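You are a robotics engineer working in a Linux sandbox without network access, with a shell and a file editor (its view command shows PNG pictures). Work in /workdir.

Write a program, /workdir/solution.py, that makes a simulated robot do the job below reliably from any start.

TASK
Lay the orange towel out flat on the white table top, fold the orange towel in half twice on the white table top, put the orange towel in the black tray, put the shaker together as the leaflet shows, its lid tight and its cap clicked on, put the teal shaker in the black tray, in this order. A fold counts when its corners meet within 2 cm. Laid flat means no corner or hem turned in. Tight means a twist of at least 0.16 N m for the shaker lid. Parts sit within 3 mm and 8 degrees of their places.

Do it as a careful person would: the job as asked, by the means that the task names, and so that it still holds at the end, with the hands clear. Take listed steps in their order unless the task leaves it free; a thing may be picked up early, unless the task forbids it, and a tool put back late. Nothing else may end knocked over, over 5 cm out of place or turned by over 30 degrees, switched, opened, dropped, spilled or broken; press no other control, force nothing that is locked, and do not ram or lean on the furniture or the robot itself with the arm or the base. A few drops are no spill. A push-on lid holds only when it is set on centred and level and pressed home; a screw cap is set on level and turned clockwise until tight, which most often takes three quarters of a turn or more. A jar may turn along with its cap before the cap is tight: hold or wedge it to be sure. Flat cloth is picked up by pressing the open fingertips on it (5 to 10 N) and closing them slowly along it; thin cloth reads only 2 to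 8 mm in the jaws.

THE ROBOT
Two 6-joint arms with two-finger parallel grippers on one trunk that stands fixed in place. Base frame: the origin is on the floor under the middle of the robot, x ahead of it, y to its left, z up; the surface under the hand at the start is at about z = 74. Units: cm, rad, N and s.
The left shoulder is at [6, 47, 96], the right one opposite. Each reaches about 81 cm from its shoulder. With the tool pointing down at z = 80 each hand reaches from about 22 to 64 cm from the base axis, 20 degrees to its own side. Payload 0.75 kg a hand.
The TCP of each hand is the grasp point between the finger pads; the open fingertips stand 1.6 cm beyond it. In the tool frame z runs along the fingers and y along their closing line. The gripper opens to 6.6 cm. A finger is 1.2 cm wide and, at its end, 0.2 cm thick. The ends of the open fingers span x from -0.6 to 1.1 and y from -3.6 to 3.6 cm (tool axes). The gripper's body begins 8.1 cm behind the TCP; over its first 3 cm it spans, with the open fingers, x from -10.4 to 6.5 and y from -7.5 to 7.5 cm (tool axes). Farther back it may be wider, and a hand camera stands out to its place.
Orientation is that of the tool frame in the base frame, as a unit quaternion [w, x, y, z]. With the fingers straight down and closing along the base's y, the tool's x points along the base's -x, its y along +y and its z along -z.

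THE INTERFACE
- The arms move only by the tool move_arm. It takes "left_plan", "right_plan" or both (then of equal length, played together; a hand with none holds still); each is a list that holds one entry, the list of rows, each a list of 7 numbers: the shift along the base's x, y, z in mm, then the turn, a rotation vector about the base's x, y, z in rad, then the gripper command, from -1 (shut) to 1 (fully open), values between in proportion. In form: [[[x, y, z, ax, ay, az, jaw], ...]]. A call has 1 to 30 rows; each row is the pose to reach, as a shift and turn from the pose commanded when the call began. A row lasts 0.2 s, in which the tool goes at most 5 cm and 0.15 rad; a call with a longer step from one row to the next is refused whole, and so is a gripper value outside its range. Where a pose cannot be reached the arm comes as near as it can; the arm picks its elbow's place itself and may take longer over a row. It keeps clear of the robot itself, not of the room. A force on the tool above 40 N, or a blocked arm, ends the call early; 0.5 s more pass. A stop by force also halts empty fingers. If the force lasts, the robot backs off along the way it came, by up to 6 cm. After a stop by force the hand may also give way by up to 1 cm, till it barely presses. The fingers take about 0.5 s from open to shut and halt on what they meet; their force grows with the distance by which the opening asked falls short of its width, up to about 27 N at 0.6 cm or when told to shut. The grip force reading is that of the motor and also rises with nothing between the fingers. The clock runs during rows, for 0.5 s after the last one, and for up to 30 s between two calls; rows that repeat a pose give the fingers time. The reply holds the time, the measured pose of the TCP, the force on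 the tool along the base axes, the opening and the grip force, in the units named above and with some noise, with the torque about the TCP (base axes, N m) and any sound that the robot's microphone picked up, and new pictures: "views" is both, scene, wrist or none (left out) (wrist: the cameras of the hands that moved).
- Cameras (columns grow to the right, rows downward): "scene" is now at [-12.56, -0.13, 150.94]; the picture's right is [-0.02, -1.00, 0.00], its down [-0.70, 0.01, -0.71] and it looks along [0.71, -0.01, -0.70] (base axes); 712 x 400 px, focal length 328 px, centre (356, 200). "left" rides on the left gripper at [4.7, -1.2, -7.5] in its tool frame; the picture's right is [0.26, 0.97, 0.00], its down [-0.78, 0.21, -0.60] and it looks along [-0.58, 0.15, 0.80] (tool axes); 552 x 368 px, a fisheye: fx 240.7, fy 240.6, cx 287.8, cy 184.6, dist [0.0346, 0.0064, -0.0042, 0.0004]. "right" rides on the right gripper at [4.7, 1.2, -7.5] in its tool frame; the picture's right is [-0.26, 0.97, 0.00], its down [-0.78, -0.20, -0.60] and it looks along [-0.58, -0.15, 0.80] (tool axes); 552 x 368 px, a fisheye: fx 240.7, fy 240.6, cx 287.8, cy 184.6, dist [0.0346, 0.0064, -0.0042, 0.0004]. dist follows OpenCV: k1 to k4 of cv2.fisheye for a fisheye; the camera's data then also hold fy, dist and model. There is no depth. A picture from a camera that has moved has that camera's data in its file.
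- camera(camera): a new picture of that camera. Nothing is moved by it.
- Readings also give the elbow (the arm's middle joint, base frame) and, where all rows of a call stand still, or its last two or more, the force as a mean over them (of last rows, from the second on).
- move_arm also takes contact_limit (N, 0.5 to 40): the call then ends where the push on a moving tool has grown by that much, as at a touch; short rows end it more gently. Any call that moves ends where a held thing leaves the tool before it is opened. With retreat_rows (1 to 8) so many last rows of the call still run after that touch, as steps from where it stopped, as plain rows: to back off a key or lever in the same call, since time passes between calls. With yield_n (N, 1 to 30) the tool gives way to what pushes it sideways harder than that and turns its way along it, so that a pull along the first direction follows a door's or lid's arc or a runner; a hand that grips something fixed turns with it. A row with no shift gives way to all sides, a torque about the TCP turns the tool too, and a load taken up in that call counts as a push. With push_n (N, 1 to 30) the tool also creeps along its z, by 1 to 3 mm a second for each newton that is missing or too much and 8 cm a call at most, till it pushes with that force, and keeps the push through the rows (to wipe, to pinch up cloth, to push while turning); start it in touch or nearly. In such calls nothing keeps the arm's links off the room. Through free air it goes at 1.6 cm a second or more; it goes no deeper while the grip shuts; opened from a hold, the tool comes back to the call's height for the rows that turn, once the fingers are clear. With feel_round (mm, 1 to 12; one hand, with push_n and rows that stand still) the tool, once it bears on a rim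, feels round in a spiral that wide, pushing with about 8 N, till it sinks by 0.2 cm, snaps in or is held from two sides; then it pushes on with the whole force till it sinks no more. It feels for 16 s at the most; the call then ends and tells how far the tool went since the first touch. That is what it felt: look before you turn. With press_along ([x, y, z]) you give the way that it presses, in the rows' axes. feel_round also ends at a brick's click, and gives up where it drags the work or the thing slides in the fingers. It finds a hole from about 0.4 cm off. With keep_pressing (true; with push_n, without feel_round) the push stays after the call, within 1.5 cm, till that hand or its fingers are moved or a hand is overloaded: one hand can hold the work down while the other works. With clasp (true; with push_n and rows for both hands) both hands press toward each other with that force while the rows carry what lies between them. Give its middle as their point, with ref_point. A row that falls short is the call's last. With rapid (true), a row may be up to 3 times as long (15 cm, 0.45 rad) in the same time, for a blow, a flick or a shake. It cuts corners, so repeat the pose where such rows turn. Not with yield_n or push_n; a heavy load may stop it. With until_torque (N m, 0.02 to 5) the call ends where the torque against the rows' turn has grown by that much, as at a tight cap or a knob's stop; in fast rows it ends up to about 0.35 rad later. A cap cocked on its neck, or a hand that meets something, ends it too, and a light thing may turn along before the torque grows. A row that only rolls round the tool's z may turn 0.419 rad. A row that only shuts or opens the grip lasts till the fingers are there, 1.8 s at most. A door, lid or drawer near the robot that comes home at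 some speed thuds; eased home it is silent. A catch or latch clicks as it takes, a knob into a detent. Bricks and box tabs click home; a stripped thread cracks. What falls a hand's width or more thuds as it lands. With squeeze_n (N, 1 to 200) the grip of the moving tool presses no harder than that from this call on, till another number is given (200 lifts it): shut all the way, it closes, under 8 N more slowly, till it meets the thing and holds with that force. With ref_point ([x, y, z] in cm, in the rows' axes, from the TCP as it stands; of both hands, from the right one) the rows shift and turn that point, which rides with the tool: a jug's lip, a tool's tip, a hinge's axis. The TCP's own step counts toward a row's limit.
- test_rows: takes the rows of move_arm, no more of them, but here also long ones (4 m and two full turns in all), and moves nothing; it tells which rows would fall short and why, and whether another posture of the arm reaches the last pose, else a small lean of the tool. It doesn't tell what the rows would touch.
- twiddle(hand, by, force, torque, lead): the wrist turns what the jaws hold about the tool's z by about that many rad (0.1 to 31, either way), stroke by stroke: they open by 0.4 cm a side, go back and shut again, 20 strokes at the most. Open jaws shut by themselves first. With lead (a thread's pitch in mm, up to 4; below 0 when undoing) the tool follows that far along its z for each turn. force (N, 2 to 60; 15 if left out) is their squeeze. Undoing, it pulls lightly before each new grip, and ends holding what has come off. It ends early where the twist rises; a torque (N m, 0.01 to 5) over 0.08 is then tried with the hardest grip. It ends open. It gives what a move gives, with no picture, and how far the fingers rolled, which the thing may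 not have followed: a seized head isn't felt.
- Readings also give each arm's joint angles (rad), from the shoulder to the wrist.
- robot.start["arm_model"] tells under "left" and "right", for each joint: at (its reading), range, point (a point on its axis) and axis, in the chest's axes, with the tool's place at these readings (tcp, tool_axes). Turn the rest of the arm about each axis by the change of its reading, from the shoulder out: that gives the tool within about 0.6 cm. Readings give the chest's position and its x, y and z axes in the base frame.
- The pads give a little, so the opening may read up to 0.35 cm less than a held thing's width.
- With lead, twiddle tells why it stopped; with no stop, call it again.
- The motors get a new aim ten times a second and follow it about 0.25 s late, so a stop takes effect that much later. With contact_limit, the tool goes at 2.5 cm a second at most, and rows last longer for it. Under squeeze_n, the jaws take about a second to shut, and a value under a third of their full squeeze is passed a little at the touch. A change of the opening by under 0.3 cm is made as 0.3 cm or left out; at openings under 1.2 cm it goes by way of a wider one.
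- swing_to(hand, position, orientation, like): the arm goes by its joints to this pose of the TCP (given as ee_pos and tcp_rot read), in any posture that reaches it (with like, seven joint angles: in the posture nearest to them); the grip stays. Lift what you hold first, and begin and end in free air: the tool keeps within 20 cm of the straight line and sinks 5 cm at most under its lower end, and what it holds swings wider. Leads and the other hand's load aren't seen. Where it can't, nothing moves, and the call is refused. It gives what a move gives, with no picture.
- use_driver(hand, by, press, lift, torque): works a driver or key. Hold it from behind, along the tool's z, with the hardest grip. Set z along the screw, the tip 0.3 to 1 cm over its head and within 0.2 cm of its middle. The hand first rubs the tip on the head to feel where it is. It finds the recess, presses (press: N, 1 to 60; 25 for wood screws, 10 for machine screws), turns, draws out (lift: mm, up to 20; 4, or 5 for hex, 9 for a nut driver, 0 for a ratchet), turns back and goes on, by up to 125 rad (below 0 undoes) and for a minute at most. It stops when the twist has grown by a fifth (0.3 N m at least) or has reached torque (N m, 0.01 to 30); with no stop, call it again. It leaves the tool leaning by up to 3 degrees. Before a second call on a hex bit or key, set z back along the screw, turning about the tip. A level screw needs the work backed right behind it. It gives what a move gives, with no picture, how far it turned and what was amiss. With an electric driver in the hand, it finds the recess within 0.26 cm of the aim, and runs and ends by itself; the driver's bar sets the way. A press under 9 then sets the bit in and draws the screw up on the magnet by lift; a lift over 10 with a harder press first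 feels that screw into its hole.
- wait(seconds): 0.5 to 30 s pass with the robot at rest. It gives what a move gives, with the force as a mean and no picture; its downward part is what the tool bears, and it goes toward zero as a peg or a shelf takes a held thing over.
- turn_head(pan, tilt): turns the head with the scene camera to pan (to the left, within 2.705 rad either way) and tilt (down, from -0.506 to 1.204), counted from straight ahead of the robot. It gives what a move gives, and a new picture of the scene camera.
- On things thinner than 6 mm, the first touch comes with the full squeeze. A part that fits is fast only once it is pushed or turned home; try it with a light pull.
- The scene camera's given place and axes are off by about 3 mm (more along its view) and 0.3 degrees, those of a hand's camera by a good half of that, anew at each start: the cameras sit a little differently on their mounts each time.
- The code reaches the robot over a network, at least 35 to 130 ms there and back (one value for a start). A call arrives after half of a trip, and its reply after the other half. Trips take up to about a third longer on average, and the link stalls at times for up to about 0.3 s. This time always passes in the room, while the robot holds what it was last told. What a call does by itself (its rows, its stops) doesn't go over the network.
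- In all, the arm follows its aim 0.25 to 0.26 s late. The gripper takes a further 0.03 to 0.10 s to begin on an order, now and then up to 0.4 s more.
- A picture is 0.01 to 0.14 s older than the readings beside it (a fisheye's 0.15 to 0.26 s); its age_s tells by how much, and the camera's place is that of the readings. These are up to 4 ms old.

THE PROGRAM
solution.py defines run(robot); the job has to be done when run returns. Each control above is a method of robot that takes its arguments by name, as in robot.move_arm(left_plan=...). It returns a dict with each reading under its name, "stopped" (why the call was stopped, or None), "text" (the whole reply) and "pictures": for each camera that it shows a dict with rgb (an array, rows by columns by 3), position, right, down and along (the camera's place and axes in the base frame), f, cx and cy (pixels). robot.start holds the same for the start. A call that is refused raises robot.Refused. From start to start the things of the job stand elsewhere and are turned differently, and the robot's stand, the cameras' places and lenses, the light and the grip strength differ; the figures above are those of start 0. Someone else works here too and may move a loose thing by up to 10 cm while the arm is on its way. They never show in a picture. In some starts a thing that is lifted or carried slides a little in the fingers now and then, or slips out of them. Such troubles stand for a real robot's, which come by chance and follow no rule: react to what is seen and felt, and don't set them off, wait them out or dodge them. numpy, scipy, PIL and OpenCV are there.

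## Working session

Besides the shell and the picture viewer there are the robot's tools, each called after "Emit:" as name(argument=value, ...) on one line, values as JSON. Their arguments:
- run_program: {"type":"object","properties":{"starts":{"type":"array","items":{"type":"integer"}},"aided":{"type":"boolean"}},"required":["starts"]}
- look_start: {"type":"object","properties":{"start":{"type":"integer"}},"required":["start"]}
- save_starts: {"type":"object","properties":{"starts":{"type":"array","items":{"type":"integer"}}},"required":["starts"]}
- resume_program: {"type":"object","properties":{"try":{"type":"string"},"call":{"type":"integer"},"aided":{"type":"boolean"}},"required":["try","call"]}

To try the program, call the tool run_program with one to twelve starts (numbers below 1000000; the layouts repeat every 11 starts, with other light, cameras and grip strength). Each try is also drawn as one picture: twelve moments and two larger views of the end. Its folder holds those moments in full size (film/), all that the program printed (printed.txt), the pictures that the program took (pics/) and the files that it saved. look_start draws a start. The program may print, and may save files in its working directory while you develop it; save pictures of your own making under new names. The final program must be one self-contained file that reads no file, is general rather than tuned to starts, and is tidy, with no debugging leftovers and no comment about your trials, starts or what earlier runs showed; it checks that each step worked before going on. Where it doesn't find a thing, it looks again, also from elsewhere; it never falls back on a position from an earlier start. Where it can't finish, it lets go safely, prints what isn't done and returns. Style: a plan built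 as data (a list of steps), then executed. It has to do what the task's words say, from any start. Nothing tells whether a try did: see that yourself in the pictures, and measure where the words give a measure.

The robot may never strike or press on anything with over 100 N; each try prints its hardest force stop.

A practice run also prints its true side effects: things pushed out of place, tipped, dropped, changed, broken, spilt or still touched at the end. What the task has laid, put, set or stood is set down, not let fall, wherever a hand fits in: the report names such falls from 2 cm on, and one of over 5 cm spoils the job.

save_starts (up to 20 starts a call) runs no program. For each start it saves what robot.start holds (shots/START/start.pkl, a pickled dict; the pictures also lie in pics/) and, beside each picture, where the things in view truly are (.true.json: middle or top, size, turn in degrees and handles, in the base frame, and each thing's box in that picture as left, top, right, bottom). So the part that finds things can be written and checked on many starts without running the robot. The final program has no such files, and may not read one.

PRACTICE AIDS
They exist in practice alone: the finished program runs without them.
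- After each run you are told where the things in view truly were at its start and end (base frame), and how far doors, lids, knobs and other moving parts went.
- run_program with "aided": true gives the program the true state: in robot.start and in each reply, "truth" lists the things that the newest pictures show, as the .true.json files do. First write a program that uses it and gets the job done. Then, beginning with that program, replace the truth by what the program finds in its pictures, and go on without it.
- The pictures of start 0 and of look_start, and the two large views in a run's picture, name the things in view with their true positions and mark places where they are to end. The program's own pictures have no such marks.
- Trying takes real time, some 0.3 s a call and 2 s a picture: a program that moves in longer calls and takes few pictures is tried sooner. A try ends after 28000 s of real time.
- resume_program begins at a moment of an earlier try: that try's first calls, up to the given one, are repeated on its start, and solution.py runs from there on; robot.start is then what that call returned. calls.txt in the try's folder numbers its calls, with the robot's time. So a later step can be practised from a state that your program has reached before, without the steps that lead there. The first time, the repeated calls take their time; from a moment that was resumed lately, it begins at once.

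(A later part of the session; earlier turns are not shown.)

```bash
cd /workdir && cat tmp/k13.py; cat src/f_towel.py
```

```text
exec(open('/workdir/dev/lib.py').read())
D=pickle.load(open('/workdir/tmp/k12.pkl','rb'))
LAB='R?RRLLLRRLRRRRRRLR?RLRRR?RRRL??LRL?R'
def notch_of(cloth):
    low = np.where(cloth.any(0), cloth.argmax(0), len(cloth)).astype(float)
    cols=np.nonzero(cloth.any(0))[0]
    contour=cv2.findContours(cloth.astype(np.uint8),cv2.RETR_EXTERNAL,cv2.CHAIN_APPROX_NONE)[0]
    contour=max(contour,key=len)
    best=None
    defects=cv2.convexityDefects(contour,cv2.convexHull(contour,returnPoints=False))
    pts=contour[:,0].astype(float)
    for a,b,c,depth in defects[:,0]:
        chord=pts[b]-pts[a]; t=(pts[c]-pts[a])@chord/(chord@chord); off=pts[c]-pts[a]-t*chord
        if off[1]>0.6*norm(off) and (best is None or depth>best[0]): best=(depth,c)
    return (None,None) if best is None or best[0]<256*3 else (pts,best[1])
def evidence(view,spots,first=5,last=30,mode=0):
    px=view.project(spots)
    cloth=view.sample(largest(labelled(view)==ORANGE).astype(np.float32),px)>0.5
    light=np.log(view.sample(view.rgb[...,0].astype(np.float32),px)+1)
    pts,c=notch_of(cloth)
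    if pts is None: return None,None,cloth
    inside=cv2.erode(cloth.astype(np.uint8),disc(3)).astype(np.float32)
    rise,run=np.gradient(cv2.GaussianBlur(light,(0,0),1.0))
    out={}; lines=[]
    for way in (-1,1):
        hem=pts[(c+way*np.arange(4,22))%len(pts)]
        mid,d,_=line_through(np.c_[hem,np.zeros(len(hem))]); d=d*np.sign(d[:2]@(pts[c]-mid[:2])); start=mid[:2]+d[:2]*((pts[c]-mid[:2])@d[:2])
        best=0
        for off in range(-12,13,2):
            dx,dy,_=heading(bearing(d)+off); steps=np.arange(first,last)
            prof=np.array([ndimage.map_coordinates((rise*dx-run*dy)*inside,[start[1]+steps*dy+o*dx,start[0]+steps*dx-o*dy],order=1) for o in range(-4,5)])
            m=np.median(prof,1) if mode&1 else prof.mean(1)
            v=np.ptp(m) if mode&2 else abs(m[1:-1]).max()
            best=max(best,v)
        out[1 if mid[0]>pts[c][0] else -1]=best if (1 if mid[0]>pts[c][0] else -1) not in out else None
        lines.append((start,d,mid[0],best))
    lines.sort(key=lambda l:-l[2])
    return [l[3] for l in lines],lines,cloth
if __name__=='__main__':
  V=[(View(*a),View(*w)) for s,k,m,a,w in D]
  for first,last,mode in ((5,30,0),(5,30,1),(5,30,2),(5,30,3),(4,20,2),(4,20,3),(5,45,3)):
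    res=[]
    for (s,k,m,_,_),(a,w),lab in zip(D,V,LAB):
        sp=hanging(a,m,heading(0))[0]
        g=Grid((m[0]-22,m[0]+12),(m[1]-24,m[1]+24),0.2).points+0.6*UP
        r=[]
        for v,spots in ((a,sp),(w,g)):
            e=evidence(v,spots,first,last,mode)[0]
            r.append(np.nan if e is None else np.log((e[0]+.002)/(e[1]+.002))*(1 if lab=='L' else -1))
        if lab!='?': res.append(r)
    res=np.array(res); print(first,last,mode); print(' hang',res[:,0].round(1).tolist()); print(' laid',res[:,1].round(1).tolist())


# ---------------------------------------------------------------- seeing the towel

CLOTH = 0.45              # the thickness of the towel
LAYER = 0.6               # what a layer of it adds to a pile
WORK = Grid((22, 80), (-62, 42), 0.2)


class Corner:
    """A square corner of the towel's outline, with the two hems that leave it."""

    def __init__(self, point, hems, flaw):
        self.point, self.hems, self.flaw = point, hems, flaw
        self.inward = unit(hems[0] + hems[1])


def line_through(points):
    middle = points.mean(0)
    way = np.linalg.eigh((points - middle).T @ (points - middle))[1][:, -1]
    return middle, way, float(np.sqrt((np.cross(points - middle, way) ** 2).sum(1).mean()))


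def crossing(a, a_way, b, b_way):
    return a + a_way * np.cross(b - a, b_way)[2] / np.cross(a_way, b_way)[2]


class Outline:
    """The towel's silhouette in one view, as if it all lay at one height."""

    def __init__(self, bench, view, grid=WORK, height=CLOTH):
        labels, z = labelled(view), TABLE + height
        self.view, self.grid = view, grid
        orange = (grid.seen(view, labels == ORANGE, z) > 0.5).astype(np.uint8)
        warmth = cv2.GaussianBlur(grid.seen(view, view.rgb @ [1.0, 0.0, -1.0], z), (0, 0), 1.0)
        warmer = 2 * warmth > cv2.dilate(warmth, disc(5)) + cv2.erode(warmth, disc(5))
        self.cells = ndimage.binary_fill_holes(largest(
            cv2.erode(orange, disc(1)) | cv2.dilate(orange, disc(2)) & warmer))
        self.area = self.cells.sum() * grid.step ** 2
        self.points, self.true = np.zeros((0, 3)), np.zeros(0, bool)
        if self.area > 10:
            cells = self.cells.astype(np.uint8)
            self.points = grid.place(cv2.findContours(cells, cv2.RETR_EXTERNAL, cv2.CHAIN_APPROX_NONE)[0][0][:, 0])
            on_table, on_tray = (
                grid.seen(view, cv2.erode(np.isin(labels, hiding, invert=True).astype(np.uint8), disc(3)), z)
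                for hiding in ((BLACK, TEAL, HIDDEN), (TEAL, HIDDEN)))
            in_sight = np.where(bench.off_tray(grid.points) < 1.5, on_tray, on_table)
            self.true = grid.value(np.pad(in_sight[2:-2, 2:-2], 2), self.points) > 0.9

    def corners(self, hem=4.5):
        """The square corners whose two hems run straight over open table."""
        count, span = len(self.points), int(hem / self.grid.step / 1.1)
        if count < 4 * span:
            return []
        before, after = (unit(np.roll(self.points, k, 0) - self.points) for k in (span, -span))
        sharp = (before * after).sum(1) - 9 * (np.cross(before, after)[:, 2] > 0)
        found = []
        for k in np.nonzero((sharp == ndimage.maximum_filter1d(sharp, span, mode="wrap")) & (sharp > -0.6))[0]:
            stretches = [(k + way * np.arange(span // 5, span)) % count for way in (-1, 1)]
            if min(self.true[s].mean() for s in stretches) < 0.6:
                continue
            (a, a_way, a_rough), (b, b_way, b_rough) = (line_through(self.points[s[self.true[s]]]) for s in stretches)
            if abs(a_way @ b_way) > 0.55:
                continue
            point = crossing(a, a_way, b, b_way)
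            hems = unit([a - point, b - point])
            blunt = np.linalg.norm(self.points - point, axis=1).min()
            flaw = 1.5 * abs(hems[0] @ hems[1]) + 3 * max(a_rough, b_rough) + 0.7 * blunt
            if all(norm(point - other.point) > 2 for other in found):
                found.append(Corner(point, hems, flaw))
        return found

    def tip(self, way, near=None):
        """The spot of the outline that sticks out farthest this way, taken as a corner; None if none is seen."""
        points = self.points[self.true]
        if near is not None:
            points = points[np.linalg.norm(points - near, axis=1) < 7]
        if len(points) < 10:
            return None
        point = points[np.argmax(points @ way)]
        square = [corner for corner in self.corners() if norm(corner.point - point) < 2 and corner.flaw < 1.2]
        if square:
            return square[0]
        cloth = self.grid.points[self.cells]
        inward = bearing((cloth[np.linalg.norm(cloth - point, axis=1) < 5] - point).mean(0))
        return Corner(point, [heading(inward - 45), heading(inward + 45)], 2.0)

    def edge(self, point, way):
        """Where the outline ends this way, on the line through this point; None if that is not seen."""
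        points = self.points[self.true] - at(point, TABLE)
        along = points @ way
        along = along[(abs(np.cross(points, way)[:, 2]) < 1.2) & (abs(along) < 4)]
        return at(point, TABLE) + np.percentile(along, 80) * way if len(along) > 4 else None

    def rectangle(self):
        """The four-sided figure that fits the outline, near left corner first, then clockwise from above."""
        if self.area < 100:
            return None
        box = self.grid.place(cv2.boxPoints(cv2.minAreaRect(cv2.findNonZero(self.cells.astype(np.uint8)))))
        middle = box.mean(0)
        box = np.array(sorted(box, key=lambda p: -(bearing(p - middle) - 179) % 360))
        points = self.points[self.true]
        for band in (2.0, 0.8):
            lines = []
            for a, b in zip(box, np.roll(box, -1, 0)):
                along, off = (points - a) @ unit(b - a), abs(np.cross(points - a, unit(b - a))[:, 2])
                near = points[(off < band) & (along > 1) & (along < norm(b - a) - 1)]
                lines.append(line_through(near)[:2] if len(near) > 15 else (a, unit(b - a)))
            box = np.array([crossing(*lines[k - 1], *lines[k]) for k in range(4)])
        return box

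    def four_corners(self):
        """The corners of that figure as the outline itself shows them; None where it shows no square one."""
        box, corners = self.rectangle(), self.corners()
        return [min((corner for corner in corners if norm(corner.point - point) < 4 and corner.flaw < 1.2),
                    key=lambda corner: corner.flaw, default=None) for point in box] if box is not None else [None] * 4

    def box(self):
        """The places of the four corners, or None unless all are seen."""
        corners = self.four_corners()
        return np.array([corner.point for corner in corners]) if all(corners) else None


class Stack:
    """The place where corners of the folded towel lie on one another."""

    def __init__(self, point, ahead, inward, layers, floor=0.0):
        self.point, self.layers = point, layers
        self.ahead, self.inward = ahead, inward         # the ways into the towel across its long and its short hems
        self.floor, self.top = TABLE + floor, TABLE + floor + LAYER * layers
        span = np.arange(-3.5, 8.0, 0.05)
        self.depth = np.outer(span.clip(0), span.clip(0))
        self.spots = at(point, 0.0) + span[:, None, None] * ahead + span[:, None] * inward
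        self.upper, self.others = None, None            # the top layer's corner, and those of the silhouette
        self.halved = True                              # a towel longer than its half hides a layer that ends short

    def seen(self, view, image, z):
        return view.sample(image.astype(np.float32), view.project(self.spots + z * UP))

    def cloth(self, view, z):
        """Where the view shows cloth, as if it all lay at this height, and where it shows anything."""
        red, _, blue = np.moveaxis(cv2.GaussianBlur(view.rgb.astype(np.float32), (0, 0), 0.8), 2, 0)
        shown = self.seen(view, labelled(view) != HIDDEN, z) > 0.99
        return ndimage.binary_fill_holes(largest(self.seen(view, (red - blue) / (red + blue + 25), z) > 0.2)), shown

    def tips(self, cloth, shown):
        """The sharp corners of a silhouette."""
        share = cv2.filter2D(cloth.astype(np.float32), -1, disc(7) / disc(7).sum())
        rim = cloth & ~ndimage.binary_erosion(cloth) & ndimage.binary_erosion(shown, iterations=8)
        share = np.where(rim, share, 1.0)
        return self.spots[(share == ndimage.minimum_filter(share, 11)) & (share < 0.43)]

    def top_tip(self, view):
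        """The corner of the top layer, which shows from above as a smooth patch between two hems."""
        red, _, blue = np.moveaxis(np.log(view.rgb + 8.0), 2, 0)
        shades = [self.seen(view, shade, self.top - 0.1) for shade in (red, 0.45 * (blue - red))]
        hems = np.max([np.hypot(*(ndimage.gaussian_filter(shade, blur, order) for shade in shades))
                       for blur, order in (((1.4, 3.5), (1, 0)), ((3.5, 1.4), (0, 1)))], 0)
        cloth, _ = self.cloth(view, self.top - 0.1)
        grain = np.percentile(hems[cloth], 30) if cloth.any() else 0.0
        smooth = ndimage.binary_fill_holes(cloth & (hems < 4.0 * grain))
        patches = ndimage.label(cv2.morphologyEx(smooth.astype(np.uint8), cv2.MORPH_OPEN, np.ones((13, 13))))[0]
        patch = np.argwhere((patches > 0) & (patches == np.bincount(patches.flat, (self.depth * smooth).flat).argmax()))
        if len(patch) < 1000:
            raise Trouble("the towel's top layer is not to be made out")
        near = patch[patch.sum(1) < patch.sum(1).min() + 10]
        return self.spots[tuple(np.maximum(near.min(0) - 3, 0))]

    def read(self, above):
        self.upper = self.top_tip(above)
        self.others = self.tips(*self.cloth(above, (self.top + self.floor) / 2 + 0.15))

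    def infer_lower(self, outline):
        """The lower half's corners may lie hidden; they are half the towel's width from its fold in this outline."""
        half = TOWEL[1] / 2 * self.ahead
        fold = outline.edge(self.point + half + 4 * self.inward, self.ahead)
        if fold is not None:
            to_the_end = ((fold - self.corners()) @ self.inward).max() * self.inward
            self.others = np.vstack([self.others, at(fold - half - to_the_end, 0.0)])

    def corners(self):
        return np.vstack([self.upper, self.others])

    def gap(self):
        """How far the corners lie apart."""
        return np.linalg.norm(self.corners()[:, None] - self.corners(), axis=-1).max()

    def meets(self):
        """Whether the corners meet within 2 cm, with a margin for those that lie hidden."""
        return self.halved and self.gap() < 2.1 - 0.075 * self.layers

    def shortfall(self):
        """How far the top layer ends before the longest one."""
        return ((self.upper - self.corners()) @ self.inward).max()


def hanging(scene, point, facing):
    """The towel where it hangs in the upright plane through this point: spots, which are cloth, their brightness."""
    across, up = np.meshgrid(np.arange(-24, 24, 0.2), np.arange(TABLE - point[2] - 4, 0, 0.2))
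    spots = point + across[..., None] * np.cross(UP, facing) + up[..., None] * UP
    pixels = scene.project(spots)
    cloth = scene.sample(largest(labelled(scene) == ORANGE).astype(np.float32), pixels) > 0.5
    return spots, cloth, np.log(scene.sample(scene.rgb[..., 0].astype(np.float32), pixels) + 1)


def front_flap(scene, middle):
    """To which side (+1 left, -1 right) the front one of the two flaps under the taut diagonal hangs.

    The front flap's hem runs on as a line beyond the notch between the two tips.
    """
    _, cloth, light = hanging(scene, middle, heading(0))
    low = np.where(cloth.any(0), cloth.argmax(0), len(cloth))
    half = len(low) // 2
    tips = np.array([np.argmin(low[:half]), half + np.argmin(low[half:])])
    notch = tips[0] + np.argmax(low[tips[0]:tips[1] + 1])
    if low[notch] - low[tips].max() < 10:
        return 1 if np.argmin(low) > half else -1
    rise, run = np.gradient(cv2.GaussianBlur(light, (0, 0), 1.0))
    inside = cv2.erode(cloth.astype(np.uint8), disc(4))

    def line(way, offset):
        (dx, dy, _), steps = heading(way), np.arange(8, 45)
        cells = [low[notch] + steps * dy + offset * dx, notch + steps * dx - offset * dy]
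        return abs(ndimage.map_coordinates((rise * dx - run * dy) * inside, cells, order=1).mean())

    strengths = [max(line(bearing([notch - tip, low[notch] - low[tip]]) + off, offset)
                     for off in range(-12, 13, 2) for offset in range(-3, 4)) for tip in tips]
    return 1 if strengths[1] > strengths[0] else -1
```

```bash
cd /workdir && cat src/e_parts.py src/i_plan.py
```

```text
# ---------------------------------------------------------------- picking and placing parts

def grip_pose(part, foot, R):
    """Where the TCP is when the fingertips hold the part standing at `foot`."""
    across = 0.0 if part is LID else PAD          # the lid is to turn about the tool's own axis
    middle = foot + (part.tips + 0.4) * UP - R @ [across, 0.0, TIP - 0.4]
    return middle + max(0.0, foot[2] + part.tips - lowest_tip(middle, R, 0.0)) * UP


def gape(part):
    return min(part.width + (1.6 if part is STRAINER else 2.4), FULL_OPENING)


def grip_axes(bench, part, foot):
    """The most upright tool that reaches the part and leaves the hand room, or None."""
    arm = bench.rig.left
    outward = arm.outward(foot)
    yaws = outward + np.arange(-80, 81, 10)
    if part is RING:              # the fingers close on it clear of its eye
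        yaws = bench.eye + np.r_[np.arange(-40, 41, 10), np.arange(140, 221, 10)]
    options = []
    for lean in range(0, 34, 3):
        for yaw in yaws:
            R = tool(yaw, lean, outward)
            p = grip_pose(part, foot, R)
            if abs(wrap(yaw - outward)) < (100 if lean == 0 or part is RING else 25) and all(
                    arm.reaches(p + up * UP, R, 0.6) for up in (0, 6)):
                room = min(bench.hand_room(p + up * UP, R, FULL_OPENING, but=(part,)) for up in (0, 4))
                if room > 0.7:
                    options.append((min(room, 2.0) - 0.004 * abs(wrap(yaw - outward)), R))
        if options:
            return max(options, key=lambda option: option[0])[1]
    return None


def holds(arm, part):
    return part.width - 0.7 < arm.opening < part.width + 0.4


def approach(bench, part):
    """Bring the open hand just over the part, following it if it has moved; give the grip pose."""
    rig, arm = bench.rig, bench.rig.left
    foot, stage, R = bench.places[part], 0, None
    for _ in range(8):
        if stage < 2:
            R = grip_axes(bench, part, foot)
        if R is None:
            raise Trouble(f"the hand cannot get at the {part.name}")
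        p = grip_pose(part, foot, R)
        over = (part.height - part.tips + (3.5 if stage == 0 else 0.7)) * UP
        if stage == 0:
            bench.go(arm, p + over, R, opening=FULL_OPENING)
        else:
            rig.settle(arm, p + over, R, within=0.15)
        seen = bench.spot_again(part, rig.look(arm))
        if seen is None:
            return None
        shift, foot = norm(seen - foot), seen
        if stage and shift < 0.5:
            return grip_pose(part, foot, R), R
        stage = 0 if shift > 2.0 else stage + 1
    return None


def pick(job, part):
    """Take a part off the table with the left hand and lift it a little."""
    rig, bench, arm = job.rig, job.bench, job.rig.left
    for _ in range(5):
        find_loose(job)
        if part not in bench.places:
            raise Trouble(f"the {part.name} is not to be found")
        pose = approach(bench, part)
        if pose is None:
            del bench.places[part]
            continue
        p, R = pose
        rig.move(arm, at(p, arm.p[2]), R, opening=gape(part))
        if rig.sink(arm, p, R):
            rig.grip([arm], 0.0, rows=3, squeeze_n=200)
            held = arm.R.T @ (bench.places[part] - arm.p), arm.R.T
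            if holds(arm, part) and rig.move(arm, arm.p + 1.5 * UP, speed=5) and holds(arm, part):
                del bench.places[part]
                job.held = (part, *held)
                return
        rig.grip([arm], FULL_OPENING, rows=3)
        rig.move(arm, p + (part.height - part.tips + 4) * UP, R)
    raise Trouble(f"the {part.name} could not be picked up")


def carry(job, p, R, speed=10.0):
    """Take the held part to a pose of the hand, no higher than the things in between ask."""
    rig, bench, arm = job.rig, job.bench, job.rig.left
    part, foot, axes = job.held
    rim = foot + part.extent * Part.CIRCLE[::4] @ axes.T
    for height in np.arange(max(arm.p[2], p[2]), 112, 1.0):
        ends = [(at(arm.p, height), arm.R), (at(p, height), R)]
        if all(min(bench.hand_room(*pose, part.width), bench.room(pose[0] + rim @ pose[1].T).min()) > 0.9
               for pose in glide(ends, 30)[1:-2]):
            break
    if not rig.follow({arm: ends + [(p, R)]}, speed=speed) or not holds(arm, part):
        raise Trouble(f"the {part.name} slipped from the fingers")


def put_down(job, spot, R):
    """Stand the held part on the table."""
    rig, bench, arm = job.rig, job.bench, job.rig.left
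    part, foot, _ = job.held
    p = spot - R @ foot
    carry(job, p + 1.5 * UP, R)
    rig.move(arm, p - 0.25 * UP, R, speed=2, free=False)
    rig.steer(arm, arm.bearing_down(-2.0), 3)
    job.held = None
    bench.places[part] = spot
    for opening in (gape(part), part.width + 0.6, part.width + 0.4):
        rig.grip([arm], opening, rows=4)
        rig.move(arm, p + (part.height - part.tips + 1.0) * UP, R, speed=5)
        rig.move(arm, arm.p + 2.5 * UP, R, opening=FULL_OPENING, hold=2)
        if arm.opening > FULL_OPENING - 1.0:
            break
        rig.move(arm, p + 0.2 * UP, R, speed=3, free=False)       # the part is caught on the fingers
    if bench.spot_again(part, rig.look(arm)) is None:
        del bench.places[part]


def turned_for(job, spot, wanted=0.0):
    """The held part's tool, turned about the upright so as to reach the spot with room, or None.

    It turns by `wanted` if it can.
    """
    bench, arm = job.bench, job.rig.left
    part, foot, _ = job.held
    swing = wrap(arm.outward(spot) - arm.outward(arm.p))
    options = []
    for extra in range(-90, 91, 15):
        R = turn(UP, swing + extra) @ arm.R
        p = spot - R @ foot
        if -R[:, 0] @ heading(arm.outward(spot)) > -0.5 and all(arm.reaches(p + up * UP, R, 0.3) for up in (0, 7)):
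            options.append((min(bench.hand_room(p, R, FULL_OPENING), 2.0) - 0.004 * abs(swing + extra - wanted), R))
    return max(options, key=lambda option: option[0], default=(0, None))[1]


def parking(bench, part, leaving=()):
    """Free spots beside the towel's stretch, the best first: the bottle's far out, the others' clear of the bottle."""
    points = bench.grid.points[bench.inset > part.extent + 1.2]
    reach = np.linalg.norm((points - bench.rig.left.kin.shoulder)[..., :2], axis=-1)
    room = bench.room(points, but=(part, *leaving)) - part.extent
    beside = bench.off_zone(points) - part.extent
    cost = 30 * np.maximum(3.0 - beside, 0) + 60 * np.maximum(1.0 - room, 0)
    if part is BOTTLE:
        cost += 3 * np.maximum(9.0 - beside, 0) + np.maximum(2.5 - room, 0) ** 2 - 0.1 * points[:, 0]
        cost += 1000 * (reach > 57.0)
    else:
        cost += np.maximum(4.0 - room, 0) ** 2 + 0.3 * np.maximum(6.0 - beside, 0) + 0.08 * abs(points[:, 0] - 31)
        cost += 1000 * (reach > 55.0) + np.maximum(reach + part.extent - 50.0, 0)
        if BOTTLE in bench.places:
            cost += 10 * np.maximum(12.5 - np.linalg.norm(points - bench.places[BOTTLE], axis=-1), 0)
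        if BOTTLE in in_the_way(bench, PARTS):
            kept = parking(bench, BOTTLE, in_the_way(bench, PARTS))[0]
            cost += 20 * np.maximum(part.extent + BOTTLE.radius + 1.5 - np.linalg.norm(points - kept, axis=-1), 0)
    return points[np.argsort(cost)]


def in_the_way(bench, parts, share=1.0):
    """Those of the parts that lack this share of the distance which they are to keep from the towel's stretch."""
    return [part for part, foot in bench.places.items()
            if part in parts and bench.off_zone(foot) < part.radius + share * (7.0 if part is BOTTLE else 2.3)]


def find_loose(job):
    """Look around until all loose parts are found."""
    for _ in range(3):
        missing = [part for part in job.loose() if part not in job.bench.places]
        if missing:
            job.bench.find_parts(job.bench.look_around(), missing)


def make_room(job, parts=PARTS):
    """Stand these parts clear of the stretch that the towel needs, the bottle as late as may be."""
    bench, parts = job.bench, list(parts)
    find_loose(job)
    while in_the_way(bench, parts):
        part = min(in_the_way(bench, parts),
                   key=lambda p: (grip_axes(bench, p, bench.places[p]) is None, p is BOTTLE, -p.extent))
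        parts.remove(part)
        pick(job, part)
        set_aside(job)
        find_loose(job)


def set_aside(job):
    for spot in parking(job.bench, job.held[0])[:3000:25]:
        R = turned_for(job, spot)
        if R is not None:
            return put_down(job, spot, R)
    raise Trouble(f"there is no place for the {job.held[0].name}")


# ---------------------------------------------------------------- the plan

class Job:
    """The robot, the bench, and how far the work has got."""

    def __init__(self, robot):
        self.rig = Rig(robot)
        self.bench = Bench(self.rig)
        self.twists = {}          # arm: how far its hand is turned against the corner that it holds
        self.relaid = 0           # how often in a row the towel was laid anew from a hem
        self.stack = None         # the corners of the twice folded towel, as last seen
        self.held = None          # the part in the left hand, its foot and its axes in the tool frame
        self.fitted = []
        self.mouth = None         # the bottle's mouth in the frame of the right hand, which holds it
        self.eye = None           # the bearing that the ring's eye is to have
        self.empty = None         # how bright the empty bottle's floor looks
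        self.screwed = 0.0        # how far the lid has been turned
        self.twist = 0.0          # the twist that it took in the end

    def loose(self):
        return [part for part in PARTS if part not in self.fitted]


def parts_found(job):
    find_loose(job)
    return all(part in job.bench.places for part in PARTS)


def has_room(job):
    return parts_found(job) and not in_the_way(job.bench, PARTS, 0.5)


def drop_part(job):
    """Stand the part that the left hand still holds on the table, and open that hand."""
    rig, arm = job.rig, job.rig.left
    if job.held and holds(arm, job.held[0]):
        set_aside(job)
    job.held = None
    rig.grip([arm], FULL_OPENING, rows=4)
    job.bench.rise(arm)


# A step is tried until its check holds, and `tidy` frees the hands after a try that broke off.
# If a failed try has undone the step before, or is the second in a row, the work goes back to the step numbered `back`.
Step = collections.namedtuple("Step", "name do check tidy tries back", defaults=(4, None))


def fitting(part):
    return Step(f"put the {part.name} in its place", functools.partial(fit, part=part),
                functools.partial(sits, part=part), drop_part)


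PLAN = [
    Step("find the table, the tray and the parts", calibrate, parts_found, drop_part, 2),
    Step("clear a stretch of the table", make_room, has_room, drop_part, 12),
    Step("lay the towel out flat", spread, is_flat, drop_cloth, 20),
    Step("fold the towel lengthwise", fold_lengthwise, is_strip, drop_cloth, 8, back=1),
    Step("fold the towel crosswise", fold_crosswise, is_folded, drop_cloth, 6, back=1),
    Step("put the towel in the tray", stow_towel, towel_in_tray, drop_cloth, 4, back=1),
    Step("stand the bottle within reach of both hands", stand_bottle, at_site, drop_part),
    fitting(BALL),
    fitting(RING),
    fitting(STRAINER),
    fitting(LID),
    Step("screw the lid tight", screw_lid, lid_is_tight, drop_part, 3),
    fitting(CAP),
    Step("put the shaker in the tray", stow_shaker, shaker_in_tray, drop_shaker, 3),
]


def attempt(job, *actions):
    """Do these in turn; give what the last one tells, or None if one of them breaks off."""
    try:
        return [action(job) for action in actions][-1]
    except (Trouble, LookupError, ValueError, cv2.error) as trouble:       # also a picture that makes no sense
        print(f"trouble: {trouble}")
        return None


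def execute(job, plan, index=0):
    """Work through the plan; give the steps that are not done."""
    tried, failed = collections.Counter(), None
    while index < len(plan) and tried[index] < plan[index].tries:
        step = plan[index]
        tried[index] += 1
        if attempt(job, step.do, step.check):
            print(f"done: {step.name}")
            index, failed = index + 1, None
        else:
            attempt(job, step.tidy)
            if step.back is not None and (not attempt(job, plan[index - 1].check) or step is failed):
                index = step.back
            failed = step
    return plan[index:]


def clear_hands(job):
    job.bench.park(job.rig.left)
    if has_bottle(job):
        release_bottle(job)
    job.bench.park(job.rig.right)


def run(robot):
    job = Job(robot)
    left_over = execute(job, PLAN)
    attempt(job, clear_hands)
    for step in left_over:
        print(f"not done: {step.name}")
```

```bash
cd /workdir && cat src/d_bench.py; sed -n 300,322p src/g_cloth.py; cat tmp/k7.py; cat dev/off.py
```

```text
# ---------------------------------------------------------------- the bench

# (position, camera bearing, lean, bearing of the lean) from which the hands look the table over
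OUTLOOKS = {
    "left": [((33, 30, 102), 0, 0, 0), ((42, 45, 98), -60, 10, -60), ((30, 38, 104), -20, 22, 0),
             ((50, 45, 100), -85, 12, -130), ((48, 24, 99), 20, 18, -40), ((30, 20, 98), 15, 15, 100),
             ((38, 14, 99), 55, 12, -45), ((42, 12, 100), -20, 30, -45)],
    "right": [((33, -28, 102), 20, 8, 20), ((45, -35, 98), 60, 20, 80), ((30, -35, 100), -40, 10, -10),
              ((48, -22, 97), 30, 20, 30), ((52, -15, 98), 85, 20, 40), ((40, -5, 98), 45, 30, 55),
              ((30, -8, 96), 20, 15, 100), ((38, -10, 95), 70, 10, 20)]}
TOWEL = (44.6, 29.4)
TRAY = (36.5, 24.0)       # its length and width, as the rim shows from the head
TRAY_FLOOR = 0.4
HIGH = 97.0               # at this height a hand passes over everything on the table
BODY = np.array([(x, y, z) for x in (-10.4, -6, -2, 2, 6.5) for y in (-7.5, -3.7, 0, 3.7, 7.5)
                 for z in (-8.1, -12.0, -17.0)])


def hand_points(p, R, opening):
    fingers = [(PAD + x * half, side * (opening / 2 + y * depth), z)
               for z, half, depth in ((TIP, 0.6, 0.3), (0.0, 0.8, 0.9), (-2.0, 1.2, 1.9), (-5.0, 2.0, 3.6))
               for side in (-1, 1) for x in (-1, 1) for y in (0, 1)]
    return p + np.vstack([fingers, BODY]) @ R.T


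class Bench:
    """What is known about the things on the table, and moves that keep clear of them."""

    def __init__(self, rig):
        self.rig = rig
        self.grid = Grid((15, 70), (-70, 50), 0.25)
        self.places = {}          # part: its foot, while it stands free on the table
        self.eye = None           # the bearing of the ring's eye there
        self.inset = None         # for each cell, how far it lies inside the white top
        self.near = None          # the x from which the towel is laid out
        self.tray = None          # its middle, and the bearing of its long axis

    # -- looking

    def park(self, *arms):
        routes = {}
        for arm in arms or [arm for arm in self.rig.arms if not arm.holding]:
            home = np.array([25.0, 55.0 * arm.sign, 104.0])
            if norm(arm.p - home) > 2:
                self.rise(arm)
                if arm.q[4] < 0:
                    self.rig.swing(arm, arm.p, tool(arm.outward(arm.p), 35))
                routes[arm] = [(home, tool())]
        if routes and not self.rig.follow(routes, speed=20):
            self.rig.follow(routes, speed=10)

    def tour(self, arm, outlooks):
        shots = []
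        for p, *orientation in outlooks:
            self.rig.move(arm, p, tool(*orientation), speed=18, hold=2)
            shots.append((arm, arm.q, self.rig.picture(arm.side)))
        self.park(arm)
        return shots

    def look_around(self):
        self.park()
        shots = self.tour(self.rig.left, [OUTLOOKS["left"][k] for k in (0, 4, 7, 5)])
        return [arm.view(picture, q) for arm, q, picture in shots] + [self.rig.scene()]

    def map_table(self, scene):
        labels = labelled(scene)
        white = largest(cv2.morphologyEx((self.grid.seen(scene, labels == WHITE) > 0.5).astype(np.uint8),
                                         cv2.MORPH_OPEN, disc(6)))
        top = cv2.fillConvexPoly(np.zeros(white.shape, np.uint8), cv2.convexHull(cv2.findNonZero(
            white.astype(np.uint8))), 1)
        top = cv2.erode(top, disc(3))         # the camera also sees the top's edges
        self.inset = ndimage.distance_transform_edt(top) * self.grid.step
        self.near = self.grid.points[..., 0][self.inset > 0].min() + 4.0
        self.find_tray(scene)

    def find_tray(self, scene):
        grid = Grid((self.near - 3, 90), (-75, 50), 0.25)
        light = scene.rgb.max(2)
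        white = np.percentile(self.grid.seen(scene, light)[self.inset > 0], 70)
        dark = (light < 0.5 * white) & (np.ptp(scene.rgb, axis=2) < 0.2 * white)
        dark = ndimage.binary_fill_holes(grid.seen(scene, dark, TABLE + 2.0) > 0.5)
        cells = largest(cv2.morphologyEx(dark.astype(np.uint8), cv2.MORPH_OPEN, disc(12)))
        if cells.sum() * grid.step ** 2 < 400:
            raise Trouble("the tray is not to be seen")
        a, b, c, _ = grid.place(cv2.boxPoints(cv2.minAreaRect(cv2.findNonZero(cells.astype(np.uint8)))))
        self.tray = ((a + c) / 2, wrap(bearing(max(b - a, c - b, key=norm)), 180))
        self.follow_tray(scene)

    def follow_tray(self, scene):
        """Fit the tray to the white round it, of which the arm may hide a part."""
        (middle, along), (length, width) = self.tray, TRAY
        grid = Grid.around(middle, 34, 0.5)
        white = grid.seen(scene, labelled(scene) == WHITE, TABLE + 2.0)
        near = np.linalg.norm(grid.points - middle, axis=-1) < 12
        cells = Grid.around(np.zeros(2), 23, 0.5).points[1:, 1:]
        fits = []
        for angle in along + np.arange(-30, 31, 2):
            own = abs(cells @ turn(UP, angle))
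            off = np.maximum(own[..., 0] - length / 2, own[..., 1] - width / 2)
            score = cv2.filter2D(white, -1, (abs(off - 1) < 1) - 2.0 * (off < -0.3))
            score = np.where(near, score - 2 * np.linalg.norm(grid.points - middle, axis=-1), -np.inf)
            best = np.unravel_index(np.argmax(score), score.shape)
            fits.append((score[best] - 0.5 * abs(angle - along), grid.points[best], angle))
        self.tray = max(fits, key=lambda f: f[0])[1:]

    def find_parts(self, views, parts):
        """Note where these parts stand; tell whether all were found."""
        for part in parts:
            self.places.pop(part, None)
            self.note(part, views, self.grid)
        return all(part in self.places for part in parts)

    def spot_again(self, part, view):
        """Where a view shows the part now, near where it was; None if it does not show it."""
        return self.note(part, [view], Grid.around(self.places[part], 13, 0.25))

    def note(self, part, views, grid):
        foot = part.find(views, grid, self.at_hand(grid.points))
        if foot is not None:
            self.places[part] = foot
            if part is RING:
                self.eye = ring_eye(max(views, key=lambda view: part.clearness(view, foot)), foot)
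        return foot

    # -- free room

    def inset_at(self, points):
        return self.grid.value(self.inset, points)

    def at_hand(self, points):
        """Whether these points lie on the bare table, within the left hand's reach."""
        reach = np.linalg.norm((points - self.rig.left.kin.shoulder)[..., :2], axis=-1)
        return (self.inset_at(points) > 0) & (self.off_tray(points) > -1) & (reach < 68)

    def off_tray(self, points):
        middle, along = self.tray
        return (abs((points - middle) @ turn(UP, along))[..., :2] - np.array(TRAY) / 2).max(-1)

    def tray_edge(self, depth):
        """How far left the tray reaches beside the near stretch of the table, so deep."""
        middle, along = self.tray
        shares = np.linspace(-0.5, 0.5, 70)
        points = (middle + shares[:, None, None] * TRAY[0] * heading(along)
                  + shares[:, None] * TRAY[1] * heading(along + 90))
        return points[points[..., 0] < self.near + depth + 2][:, 1].max(initial=-99.0)

    def zone(self):
        """The near right corner of the stretch on which the towel is laid out."""
        return np.array([self.near, max(self.tray_edge(TOWEL[1]) + 3.0, -0.5 * TOWEL[0] - 3), TABLE])

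    def off_zone(self, points):
        low = self.zone()
        return np.maximum(low - points, points - low - [TOWEL[1], TOWEL[0], 0.0])[..., :2].max(-1)

    def room(self, points, but=()):
        """How far each point is from the nearest part."""
        room = np.full(points.shape[:-1], 99.0)
        for part, foot in self.places.items():
            if part not in but:
                beside = np.linalg.norm((points - foot)[..., :2], axis=-1) - part.extent
                room = np.minimum(room, np.maximum(beside, points[..., 2] - foot[2] - part.height))
        return room

    def hand_room(self, p, R, opening, but=()):
        return self.room(hand_points(p, R, opening), but).min()

    # -- moving

    def rise(self, arm, height=HIGH, **options):
        """Straight up, leaning or drawing in as far as the arm's reach asks."""
        if arm.p[2] > height - 1:
            return True
        inward = -heading(arm.outward(arm.p))
        for back in range(0, 30, 2):
            p = at(arm.p, height) + back * inward
            if arm.solve(p, arm.R, arm.q) is not None:
                break
        first = at(arm.p, min(arm.p[2] + 4, height))
        route = [(first, arm.R)] if arm.solve(first, arm.R, arm.q) is not None else []
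        return (self.rig.follow({arm: route + [(p, arm.R)]}, **options)
                or self.rig.follow({arm: [(arm.p + [2.0, 0.0, 3.0], arm.R), (p, arm.R)]}, speed=8))

    def go(self, arm, p, R, opening=None):
        """Take the empty hand to a pose, over the top if the direct way is not clear."""
        poses = glide([arm.pose(), (p, R)], 20)
        if (min(self.hand_room(*pose, FULL_OPENING) for pose in poses) > 1.5
                and min(arm.p[2], p[2]) > TABLE + 7):
            return self.rig.move(arm, p, R, speed=16, opening=opening)
        self.rise(arm, speed=16)
        inward = -heading(arm.outward(p))
        above = next((q for q in (at(p, max(p[2], HIGH)) + back * inward for back in range(0, 30, 2))
                      if arm.reaches(q, R, 0.3)), p)
        return self.rig.follow({arm: [(above, R), (p, R)]}, speed=16, opening=opening)


def calibrate(job):
    rig, bench = job.rig, job.bench
    rig.follow({arm: [((25, 55 * arm.sign, 104), tool())] for arm in rig.arms}, speed=18, opening=FULL_OPENING)
    scene = rig.call("turn_head", pan=0.0, tilt=0.8)["pictures"]["scene"]
    shots = [shot for arm in rig.arms for shot in bench.tour(arm, OUTLOOKS[arm.side])]
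    calibration = Calibration(rig, shots, scene)
    calibration.fit((12, 6, 3, 1.5, 0.8, 0.8))
    views = calibration.views()
    bench.map_table(views[-1])
    bench.find_parts(views, PARTS)
    bare = bench.grid.seen(views[-1], labelled(views[-1]) == WHITE) > 0.5
    spots = bench.grid.points[ndimage.distance_transform_edt(bare & (bench.inset > 0)) * bench.grid.step > 4.5]
    for arm, wanted in ((rig.left, (33, 2)), (rig.right, (45, -18)), (rig.right, (32, -8))):
        for spot in sorted(spots[::7], key=lambda s: norm(s[:2] - wanted)):
            R = tool(arm.outward(spot))
            if bench.hand_room(at(spot, TABLE + 2), R, FULL_OPENING) > 2.5 and arm.reaches(spot, R):
                bench.go(arm, at(spot, TABLE + 5), R, opening=0)
                for z in TABLE + np.arange(2.8, -0.5, -0.7):
                    rig.move(arm, at(spot, z), R, speed=3, free=False)
                    if arm.p[2] > z + 0.45:
                        calibration.touches.append((arm, arm.q))
                        break
                rig.move(arm, at(spot, TABLE + 8), R, opening=FULL_OPENING)
                break
        if arm is rig.left:
            bench.park(arm)
    bench.park()
    agreeing = calibration.fit((0.8, 0.8))
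    if min(agreeing.values()) < 20:
        raise Trouble("the cameras do not agree")
    views = calibration.views()
    bench.map_table(views[-1])
    bench.find_parts(views, PARTS)
        arm = other
    raise Trouble("no opposite corners of the towel came to hand")


def clean_hems(job, outline):
    """The long hems that can be taken as the towel lies, the near one first: (corners, the way inward)."""
    corners = outline.four_corners()
    for a, b, way in ((corners[0], corners[3], 1), (corners[1], corners[2], -1)):
        if a and b and TOWEL[0] - 2.1 < norm(a.point - b.point) < TOWEL[0] + 1.2 and a.point[1] > b.point[1] + 35:
            ends, inward = dict(zip(job.rig.arms, (a, b))), way * np.cross(unit(a.point - b.point), UP)
            if all(hem_pinch(job.bench, arm, corner, inward) for arm, corner in ends.items()):
                yield ends, inward


def spread(job):
    """Get the ends of a long hem into the hands and lay the towel down from them."""
    outline, relaid = survey(job), job.relaid
    box, hem = outline.rectangle(), next(clean_hems(job, outline), None)
    job.relaid += 1
    if relaid < 3 and hem and outline.area > (1200 if relaid else 900):
        take_hem(job, *hem)
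    elif relaid < 1 and measures(box, (13.0, 19.0), (41.0, 48.0)):      # folded once: upright hands take the top layer
        ends = dict(zip(job.rig.arms, corners_of(box)[::3]))
exec(open('/workdir/dev/off.py').read())
job=offline('059_start58'); F=job.F; b=job.bench
print([(k,c) for k,c,f in F][17:])
b.find_parts(job.views,PARTS)
print({p.name:f[:2] for p,f in b.places.items()}, b.zone(), b.eye)
print([p.name for p in in_the_way(b,PARTS)], {p.name:grip_axes(b,p,f) is not None for p,f in b.places.items()})
ks=[k for k,c,f in F if c=='left'][9:]
save('k2.png',mosaic([cv2.resize(job.view(k).rgb,None,fx=.5,fy=.5) for k in ks[:20]]+[job.views[-1].rgb[100:284,120:396]],7))
exec(open('/workdir/dev/lib.py').read())
import os
class _R:
    Refused=RuntimeError
    def __init__(s,start): s.start=start
def files(run): 
    return sorted(((int(os.path.basename(f).split('_')[0]),os.path.basename(f)[:-4].split('_')[1],f) for f in glob.glob('/workdir/runs/%s/pics/*.png'%run)))
def q_of(arm,d,mount,side=False):
    cp,cR=mount; R=camera_axes(d)@cR.T; p=np.array(d['position'])-R@cp
    o,sh=arm.offsets,arm.shift; arm.offsets,arm.shift=np.zeros(6),np.zeros(3)
    q=arm.solve(p,R)
    if q is None or side:
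        away=p-arm.kin.shoulder
        for q5 in (0,1.5,-1.5,2.5,-2.5):
            q2=arm.solve(p,R,np.array([-arm.sign*np.arctan2(away[1],away[0]),0.0,1.3,0,-0.5,q5]))
            if q2 is not None: q=q2; break
    arm.offsets,arm.shift=o,sh
    return q
def offline(run):
    n=int(run.split('start')[1]); cache='/workdir/tmp/off_%s.pkl'%run
    st=pickle.load(open(f'/workdir/shots/{n}/start.pkl','rb'))
    job=Job(_R(st)); rig=job.rig; F=files(run)
    mounts={a.side:(a.camera_p,a.camera_R) for a in rig.arms}
    shots=[]
    for arm in rig.arms:
        for k,c,f in [x for x in F if x[1]==arm.side and x[0]>0][:8]:
            d=pic(f); shots.append((arm,q_of(arm,d,mounts[arm.side]),d))
    scene=pic([x for x in F if x[1]=='scene' and x[0]>0][0][2])
    if os.path.exists(cache):
        cal=Calibration.__new__(Calibration); cal.rig,cal.shots,cal.scene_picture=rig,shots,scene; cal.mounts=[mounts['left'],mounts['right']]
        cal.adopt(pickle.load(open(cache,'rb')))
    else:
        cal=Calibration(rig,shots,scene); cal.fit((12,6,3,1.5,0.8,0.8)); cal.adopt(cal.x); pickle.dump(cal.x,open(cache,'wb'))
    job.views=cal.views(); job.bench.map_table(job.views[-1])
    def view(k,side=False,opening=None):
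        _,c,f=next(x for x in F if x[0]==k); d=pic(f)
        if c=='scene': return rig.scene(d)
        arm=getattr(rig,c); q=q_of(arm,d,mounts[c],side); v=arm.view(d,q); v.q=q
        if opening is not None: v.hand=(*v.hand[:2],opening)
        return v
    job.view=view; job.F=F
    return job
```

```bash
cd /workdir && cat src/c_see.py | sed -n 95,232p; cat dev/ed.py
```

```text
    def crop(self, view, foot, axes, margin):
        outline = self.outlines(view, foot, axes, self.profile).reshape(-1, 2)
        pad = 2 + margin * view.focal[0] / norm(foot + self.height * axes[:, 2] - view.p)
        corner = np.clip(outline.min(0) - pad, 0, view.rgb.shape[1::-1]).astype(int)
        size = np.clip(outline.max(0) + pad, 0, view.rgb.shape[1::-1]).astype(int) - corner
        if size.min() < 3:
            return None
        return corner, size, self.evidence(view)[corner[1]:corner[1] + size[1], corner[0]:corner[0] + size[0]]

    def fit(self, view, foot, axes=np.eye(3), free=np.eye(6)[:2], reach=1.0, fine=0.02):
        """Shift and tilt the part along the `free` twists until its outline covers its colour."""
        crop = self.crop(view, foot, axes, reach + 0.3)
        if crop is None:
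            return foot, axes
        corner, size, evidence = crop
        zoom = int(np.clip(260 // size.max(), 2, 6))
        evidence = cv2.resize(evidence, None, fx=zoom, fy=zoom)

        def pose(x):
            twist = x @ free
            return foot + twist[:3], expm(twist[3:]) @ axes

        def cover(x):
            return cv2.sumElems(evidence * self.mask(view, *pose(x), corner, size, zoom))[0]

        x, step = np.zeros(len(free)), reach / 2
        best = cover(x)
        ways = [s * w for w in np.eye(len(free)) for s in (1, -1)]
        while step > fine:
            trials = [x + step * way for way in ways if abs(x + step * way).max() <= reach]
            covers = [cover(trial) for trial in trials]
            if max(covers) > best:
                x, best = trials[int(np.argmax(covers))], max(covers)
            else:
                step /= 2
        return pose(x)

    def match(self, view, foot, axes=np.eye(3)):
        """How well the part explains the picture there (1 at best), and how much of it is in sight."""
        crop = self.crop(view, foot, axes, 1.2)
        if crop is None:
            return 0.0, 0.0
        corner, size, evidence = crop
        evidence = cv2.resize(evidence, None, fx=2, fy=2, interpolation=cv2.INTER_NEAREST)
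        inside = self.mask(view, foot, axes, corner, size, 2) > 0
        around = (self.mask(view, foot, axes, corner, size, 2, grow=0.9) > 0) & ~inside
        hits, misses = (evidence[inside] > 0).sum(), (evidence[inside] < 0).sum()
        whole = cv2.contourArea(cv2.convexHull(
            self.outlines(view, foot, axes, self.profile).reshape(-1, 2).astype(np.float32)))
        shown = cv2.contourArea(cv2.convexHull(np.argwhere(inside))) / 4 / whole if inside.any() else 0.0
        return (hits / max(hits + misses + (evidence[around] > 0).sum(), 1),
                min(shown, 1.0) * (hits + misses) / max(inside.sum(), 1))

    def likely(self, views, grid, allowed):
        """A few places on the table where the views show a patch of the part's colour and size."""
        radius, level = self.profile[np.argmax(self.profile[:, 0] + 0.1 * self.profile[:, 1])]
        level = min(level, self.height - 0.4)
        span = np.arange(-int((radius + 2) / grid.step), int((radius + 2) / grid.step) + 1) * grid.step
        r = np.hypot(span[:, None], span)
        inside = (r < radius + 0.05) & (r > self.hole - 0.15)
        around = (r < self.hole - 0.9) | (r > radius + 0.9) & (r < radius + 2)
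        kernel = inside / inside.sum() - 0.8 * around / around.sum()
        score = sum(cv2.filter2D(grid.seen(view, np.maximum(self.evidence(view), 0), TABLE + level), -1, kernel)
                    for view in views) * allowed
        peaks = np.argwhere((score == ndimage.maximum_filter(score, int(3 / grid.step))) & (score > 0.12))
        return [grid.points[i, j] for i, j in sorted(peaks, key=lambda k: -score[tuple(k)])[:4]]

    def clearness(self, view, foot):
        match, sight = self.match(view, foot)
        return match * sight ** 2 / norm(view.p - foot)

    def find(self, views, grid, allowed):
        """Where the part stands on the table, or None."""
        found = []
        for foot in self.likely(views, grid, allowed):
            best = max(views, key=lambda view: self.clearness(view, foot))
            foot = self.fit(best, foot, reach=2.0 if self.height > 5 else 1.0)[0]
            matches, sights = np.array([self.match(view, foot) for view in views]).T
            weights = sights ** 2 / np.array([norm(view.p - foot) for view in views])
            if sights.max() > 0.55:
                found.append((matches @ weights / weights.sum(), foot))
        score, foot = max(found, key=lambda f: f[0], default=(0.0, None))
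        return foot if score > 0.44 else None


class Grid:
    """Cells on the table top, rows along x and columns along y."""

    def __init__(self, xs, ys, step):
        self.step = step
        self.points = np.stack(np.meshgrid(np.arange(*xs, step), np.arange(*ys, step), TABLE, indexing="ij"),
                               -1)[:, :, 0]

    @classmethod
    def around(cls, point, reach, step=0.2):
        return cls((point[0] - reach, point[0] + reach), (point[1] - reach, point[1] + reach), step)

    def seen(self, view, image, z=TABLE):
        return view.sample(image.astype(np.float32), view.project(self.points + (z - TABLE) * UP))

    def place(self, cells):
        """The table points of (column, row) pairs, as OpenCV lists them."""
        cells = np.asarray(cells, float)
        return self.points[0, 0] + self.step * np.stack([cells[..., 1], cells[..., 0], 0 * cells[..., 0]], -1)

    def value(self, image, points):
        cells = np.round((np.asarray(points)[..., :2] - self.points[0, 0, :2]) / self.step).astype(int)
        cells = np.clip(cells, 0, np.array(image.shape) - 1)
        return image[cells[..., 0], cells[..., 1]]


def ring_eye(view, foot):
    """The bearing of the ring's eye from its middle."""
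    yellow = (labelled(view) == YELLOW).astype(np.float32)
    bearings = np.arange(-180, 180, 1.5)
    eyes = foot + 0.4 * UP + np.array([4.1 * heading(b) + 1.05 * Part.CIRCLE for b in bearings])
    cover = view.sample(yellow, view.project(eyes)).mean(1)
    return float(bearings[np.argmax(ndimage.gaussian_filter1d(cover, 2.0, mode="wrap"))])


def largest(mask):
    count, parts, stats, _ = cv2.connectedComponentsWithStats(mask.astype(np.uint8), connectivity=4)
    return parts == 1 + np.argmax(stats[1:, cv2.CC_STAT_AREA]) if count > 1 else mask > 1


BOTTLE = Part("bottle", TEAL, [(2.6, 0), (2.85, 0.4), (2.85, 6), (2.85, 12.6), (2.56, 12.7), (2.56, 15)],
              width=5.04, tips=13.1)
BALL = Part("ball", WIRE, [(0.8, 0), (1.6, 0.8), (1.9, 1.8), (1.6, 2.8), (0.8, 3.6)], width=3.7, tips=1.1)
RING = Part("ring", YELLOW, [(2.95, 0), (2.95, 0.8)], width=5.9, tips=0.12, hole=2.68)
STRAINER = Part("strainer", YELLOW, [(2.1, 0), (2.1, 0.8), (2.55, 0.8), (2.55, 1.0), (0.55, 1.0), (0.55, 2.2)],
                width=1.1, tips=1.1)
LID = Part("lid", BLACK, [(2.96, 0), (2.92, 2.0), (2.5, 2.8), (1.8, 3.35), (1.05, 3.65), (1.05, 4.7)],
           width=2.1, tips=3.75)
CAP = Part("cap", YELLOW, [(1.42, 0), (1.42, 1.6)], width=2.85, tips=0.45)
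# On the bottle the strainer and the ring below it show as one yellow shape.
COLLAR = Part("strainer", YELLOW, [(2.95, 0), (2.95, 0.8), (2.55, 2.25), (2.55, 2.45)], width=5.9, tips=0.0)
PARTS = (BOTTLE, BALL, RING, STRAINER, LID, CAP)
def sub(f,a,b,n=1):
    f='/workdir/src/'+f; s=open(f).read(); assert s.count(a)>=1,(f,a); open(f,'w').write(s.replace(a,b) if n==0 else s.replace(a,b,n))
def between(f,a,b,new):
    """Replace from the start of a up to (not including) b."""
    f='/workdir/src/'+f; s=open(f).read(); i=s.index(a); j=s.index(b,i+1) if b else len(s); open(f,'w').write(s[:i]+new+s[j:])
```

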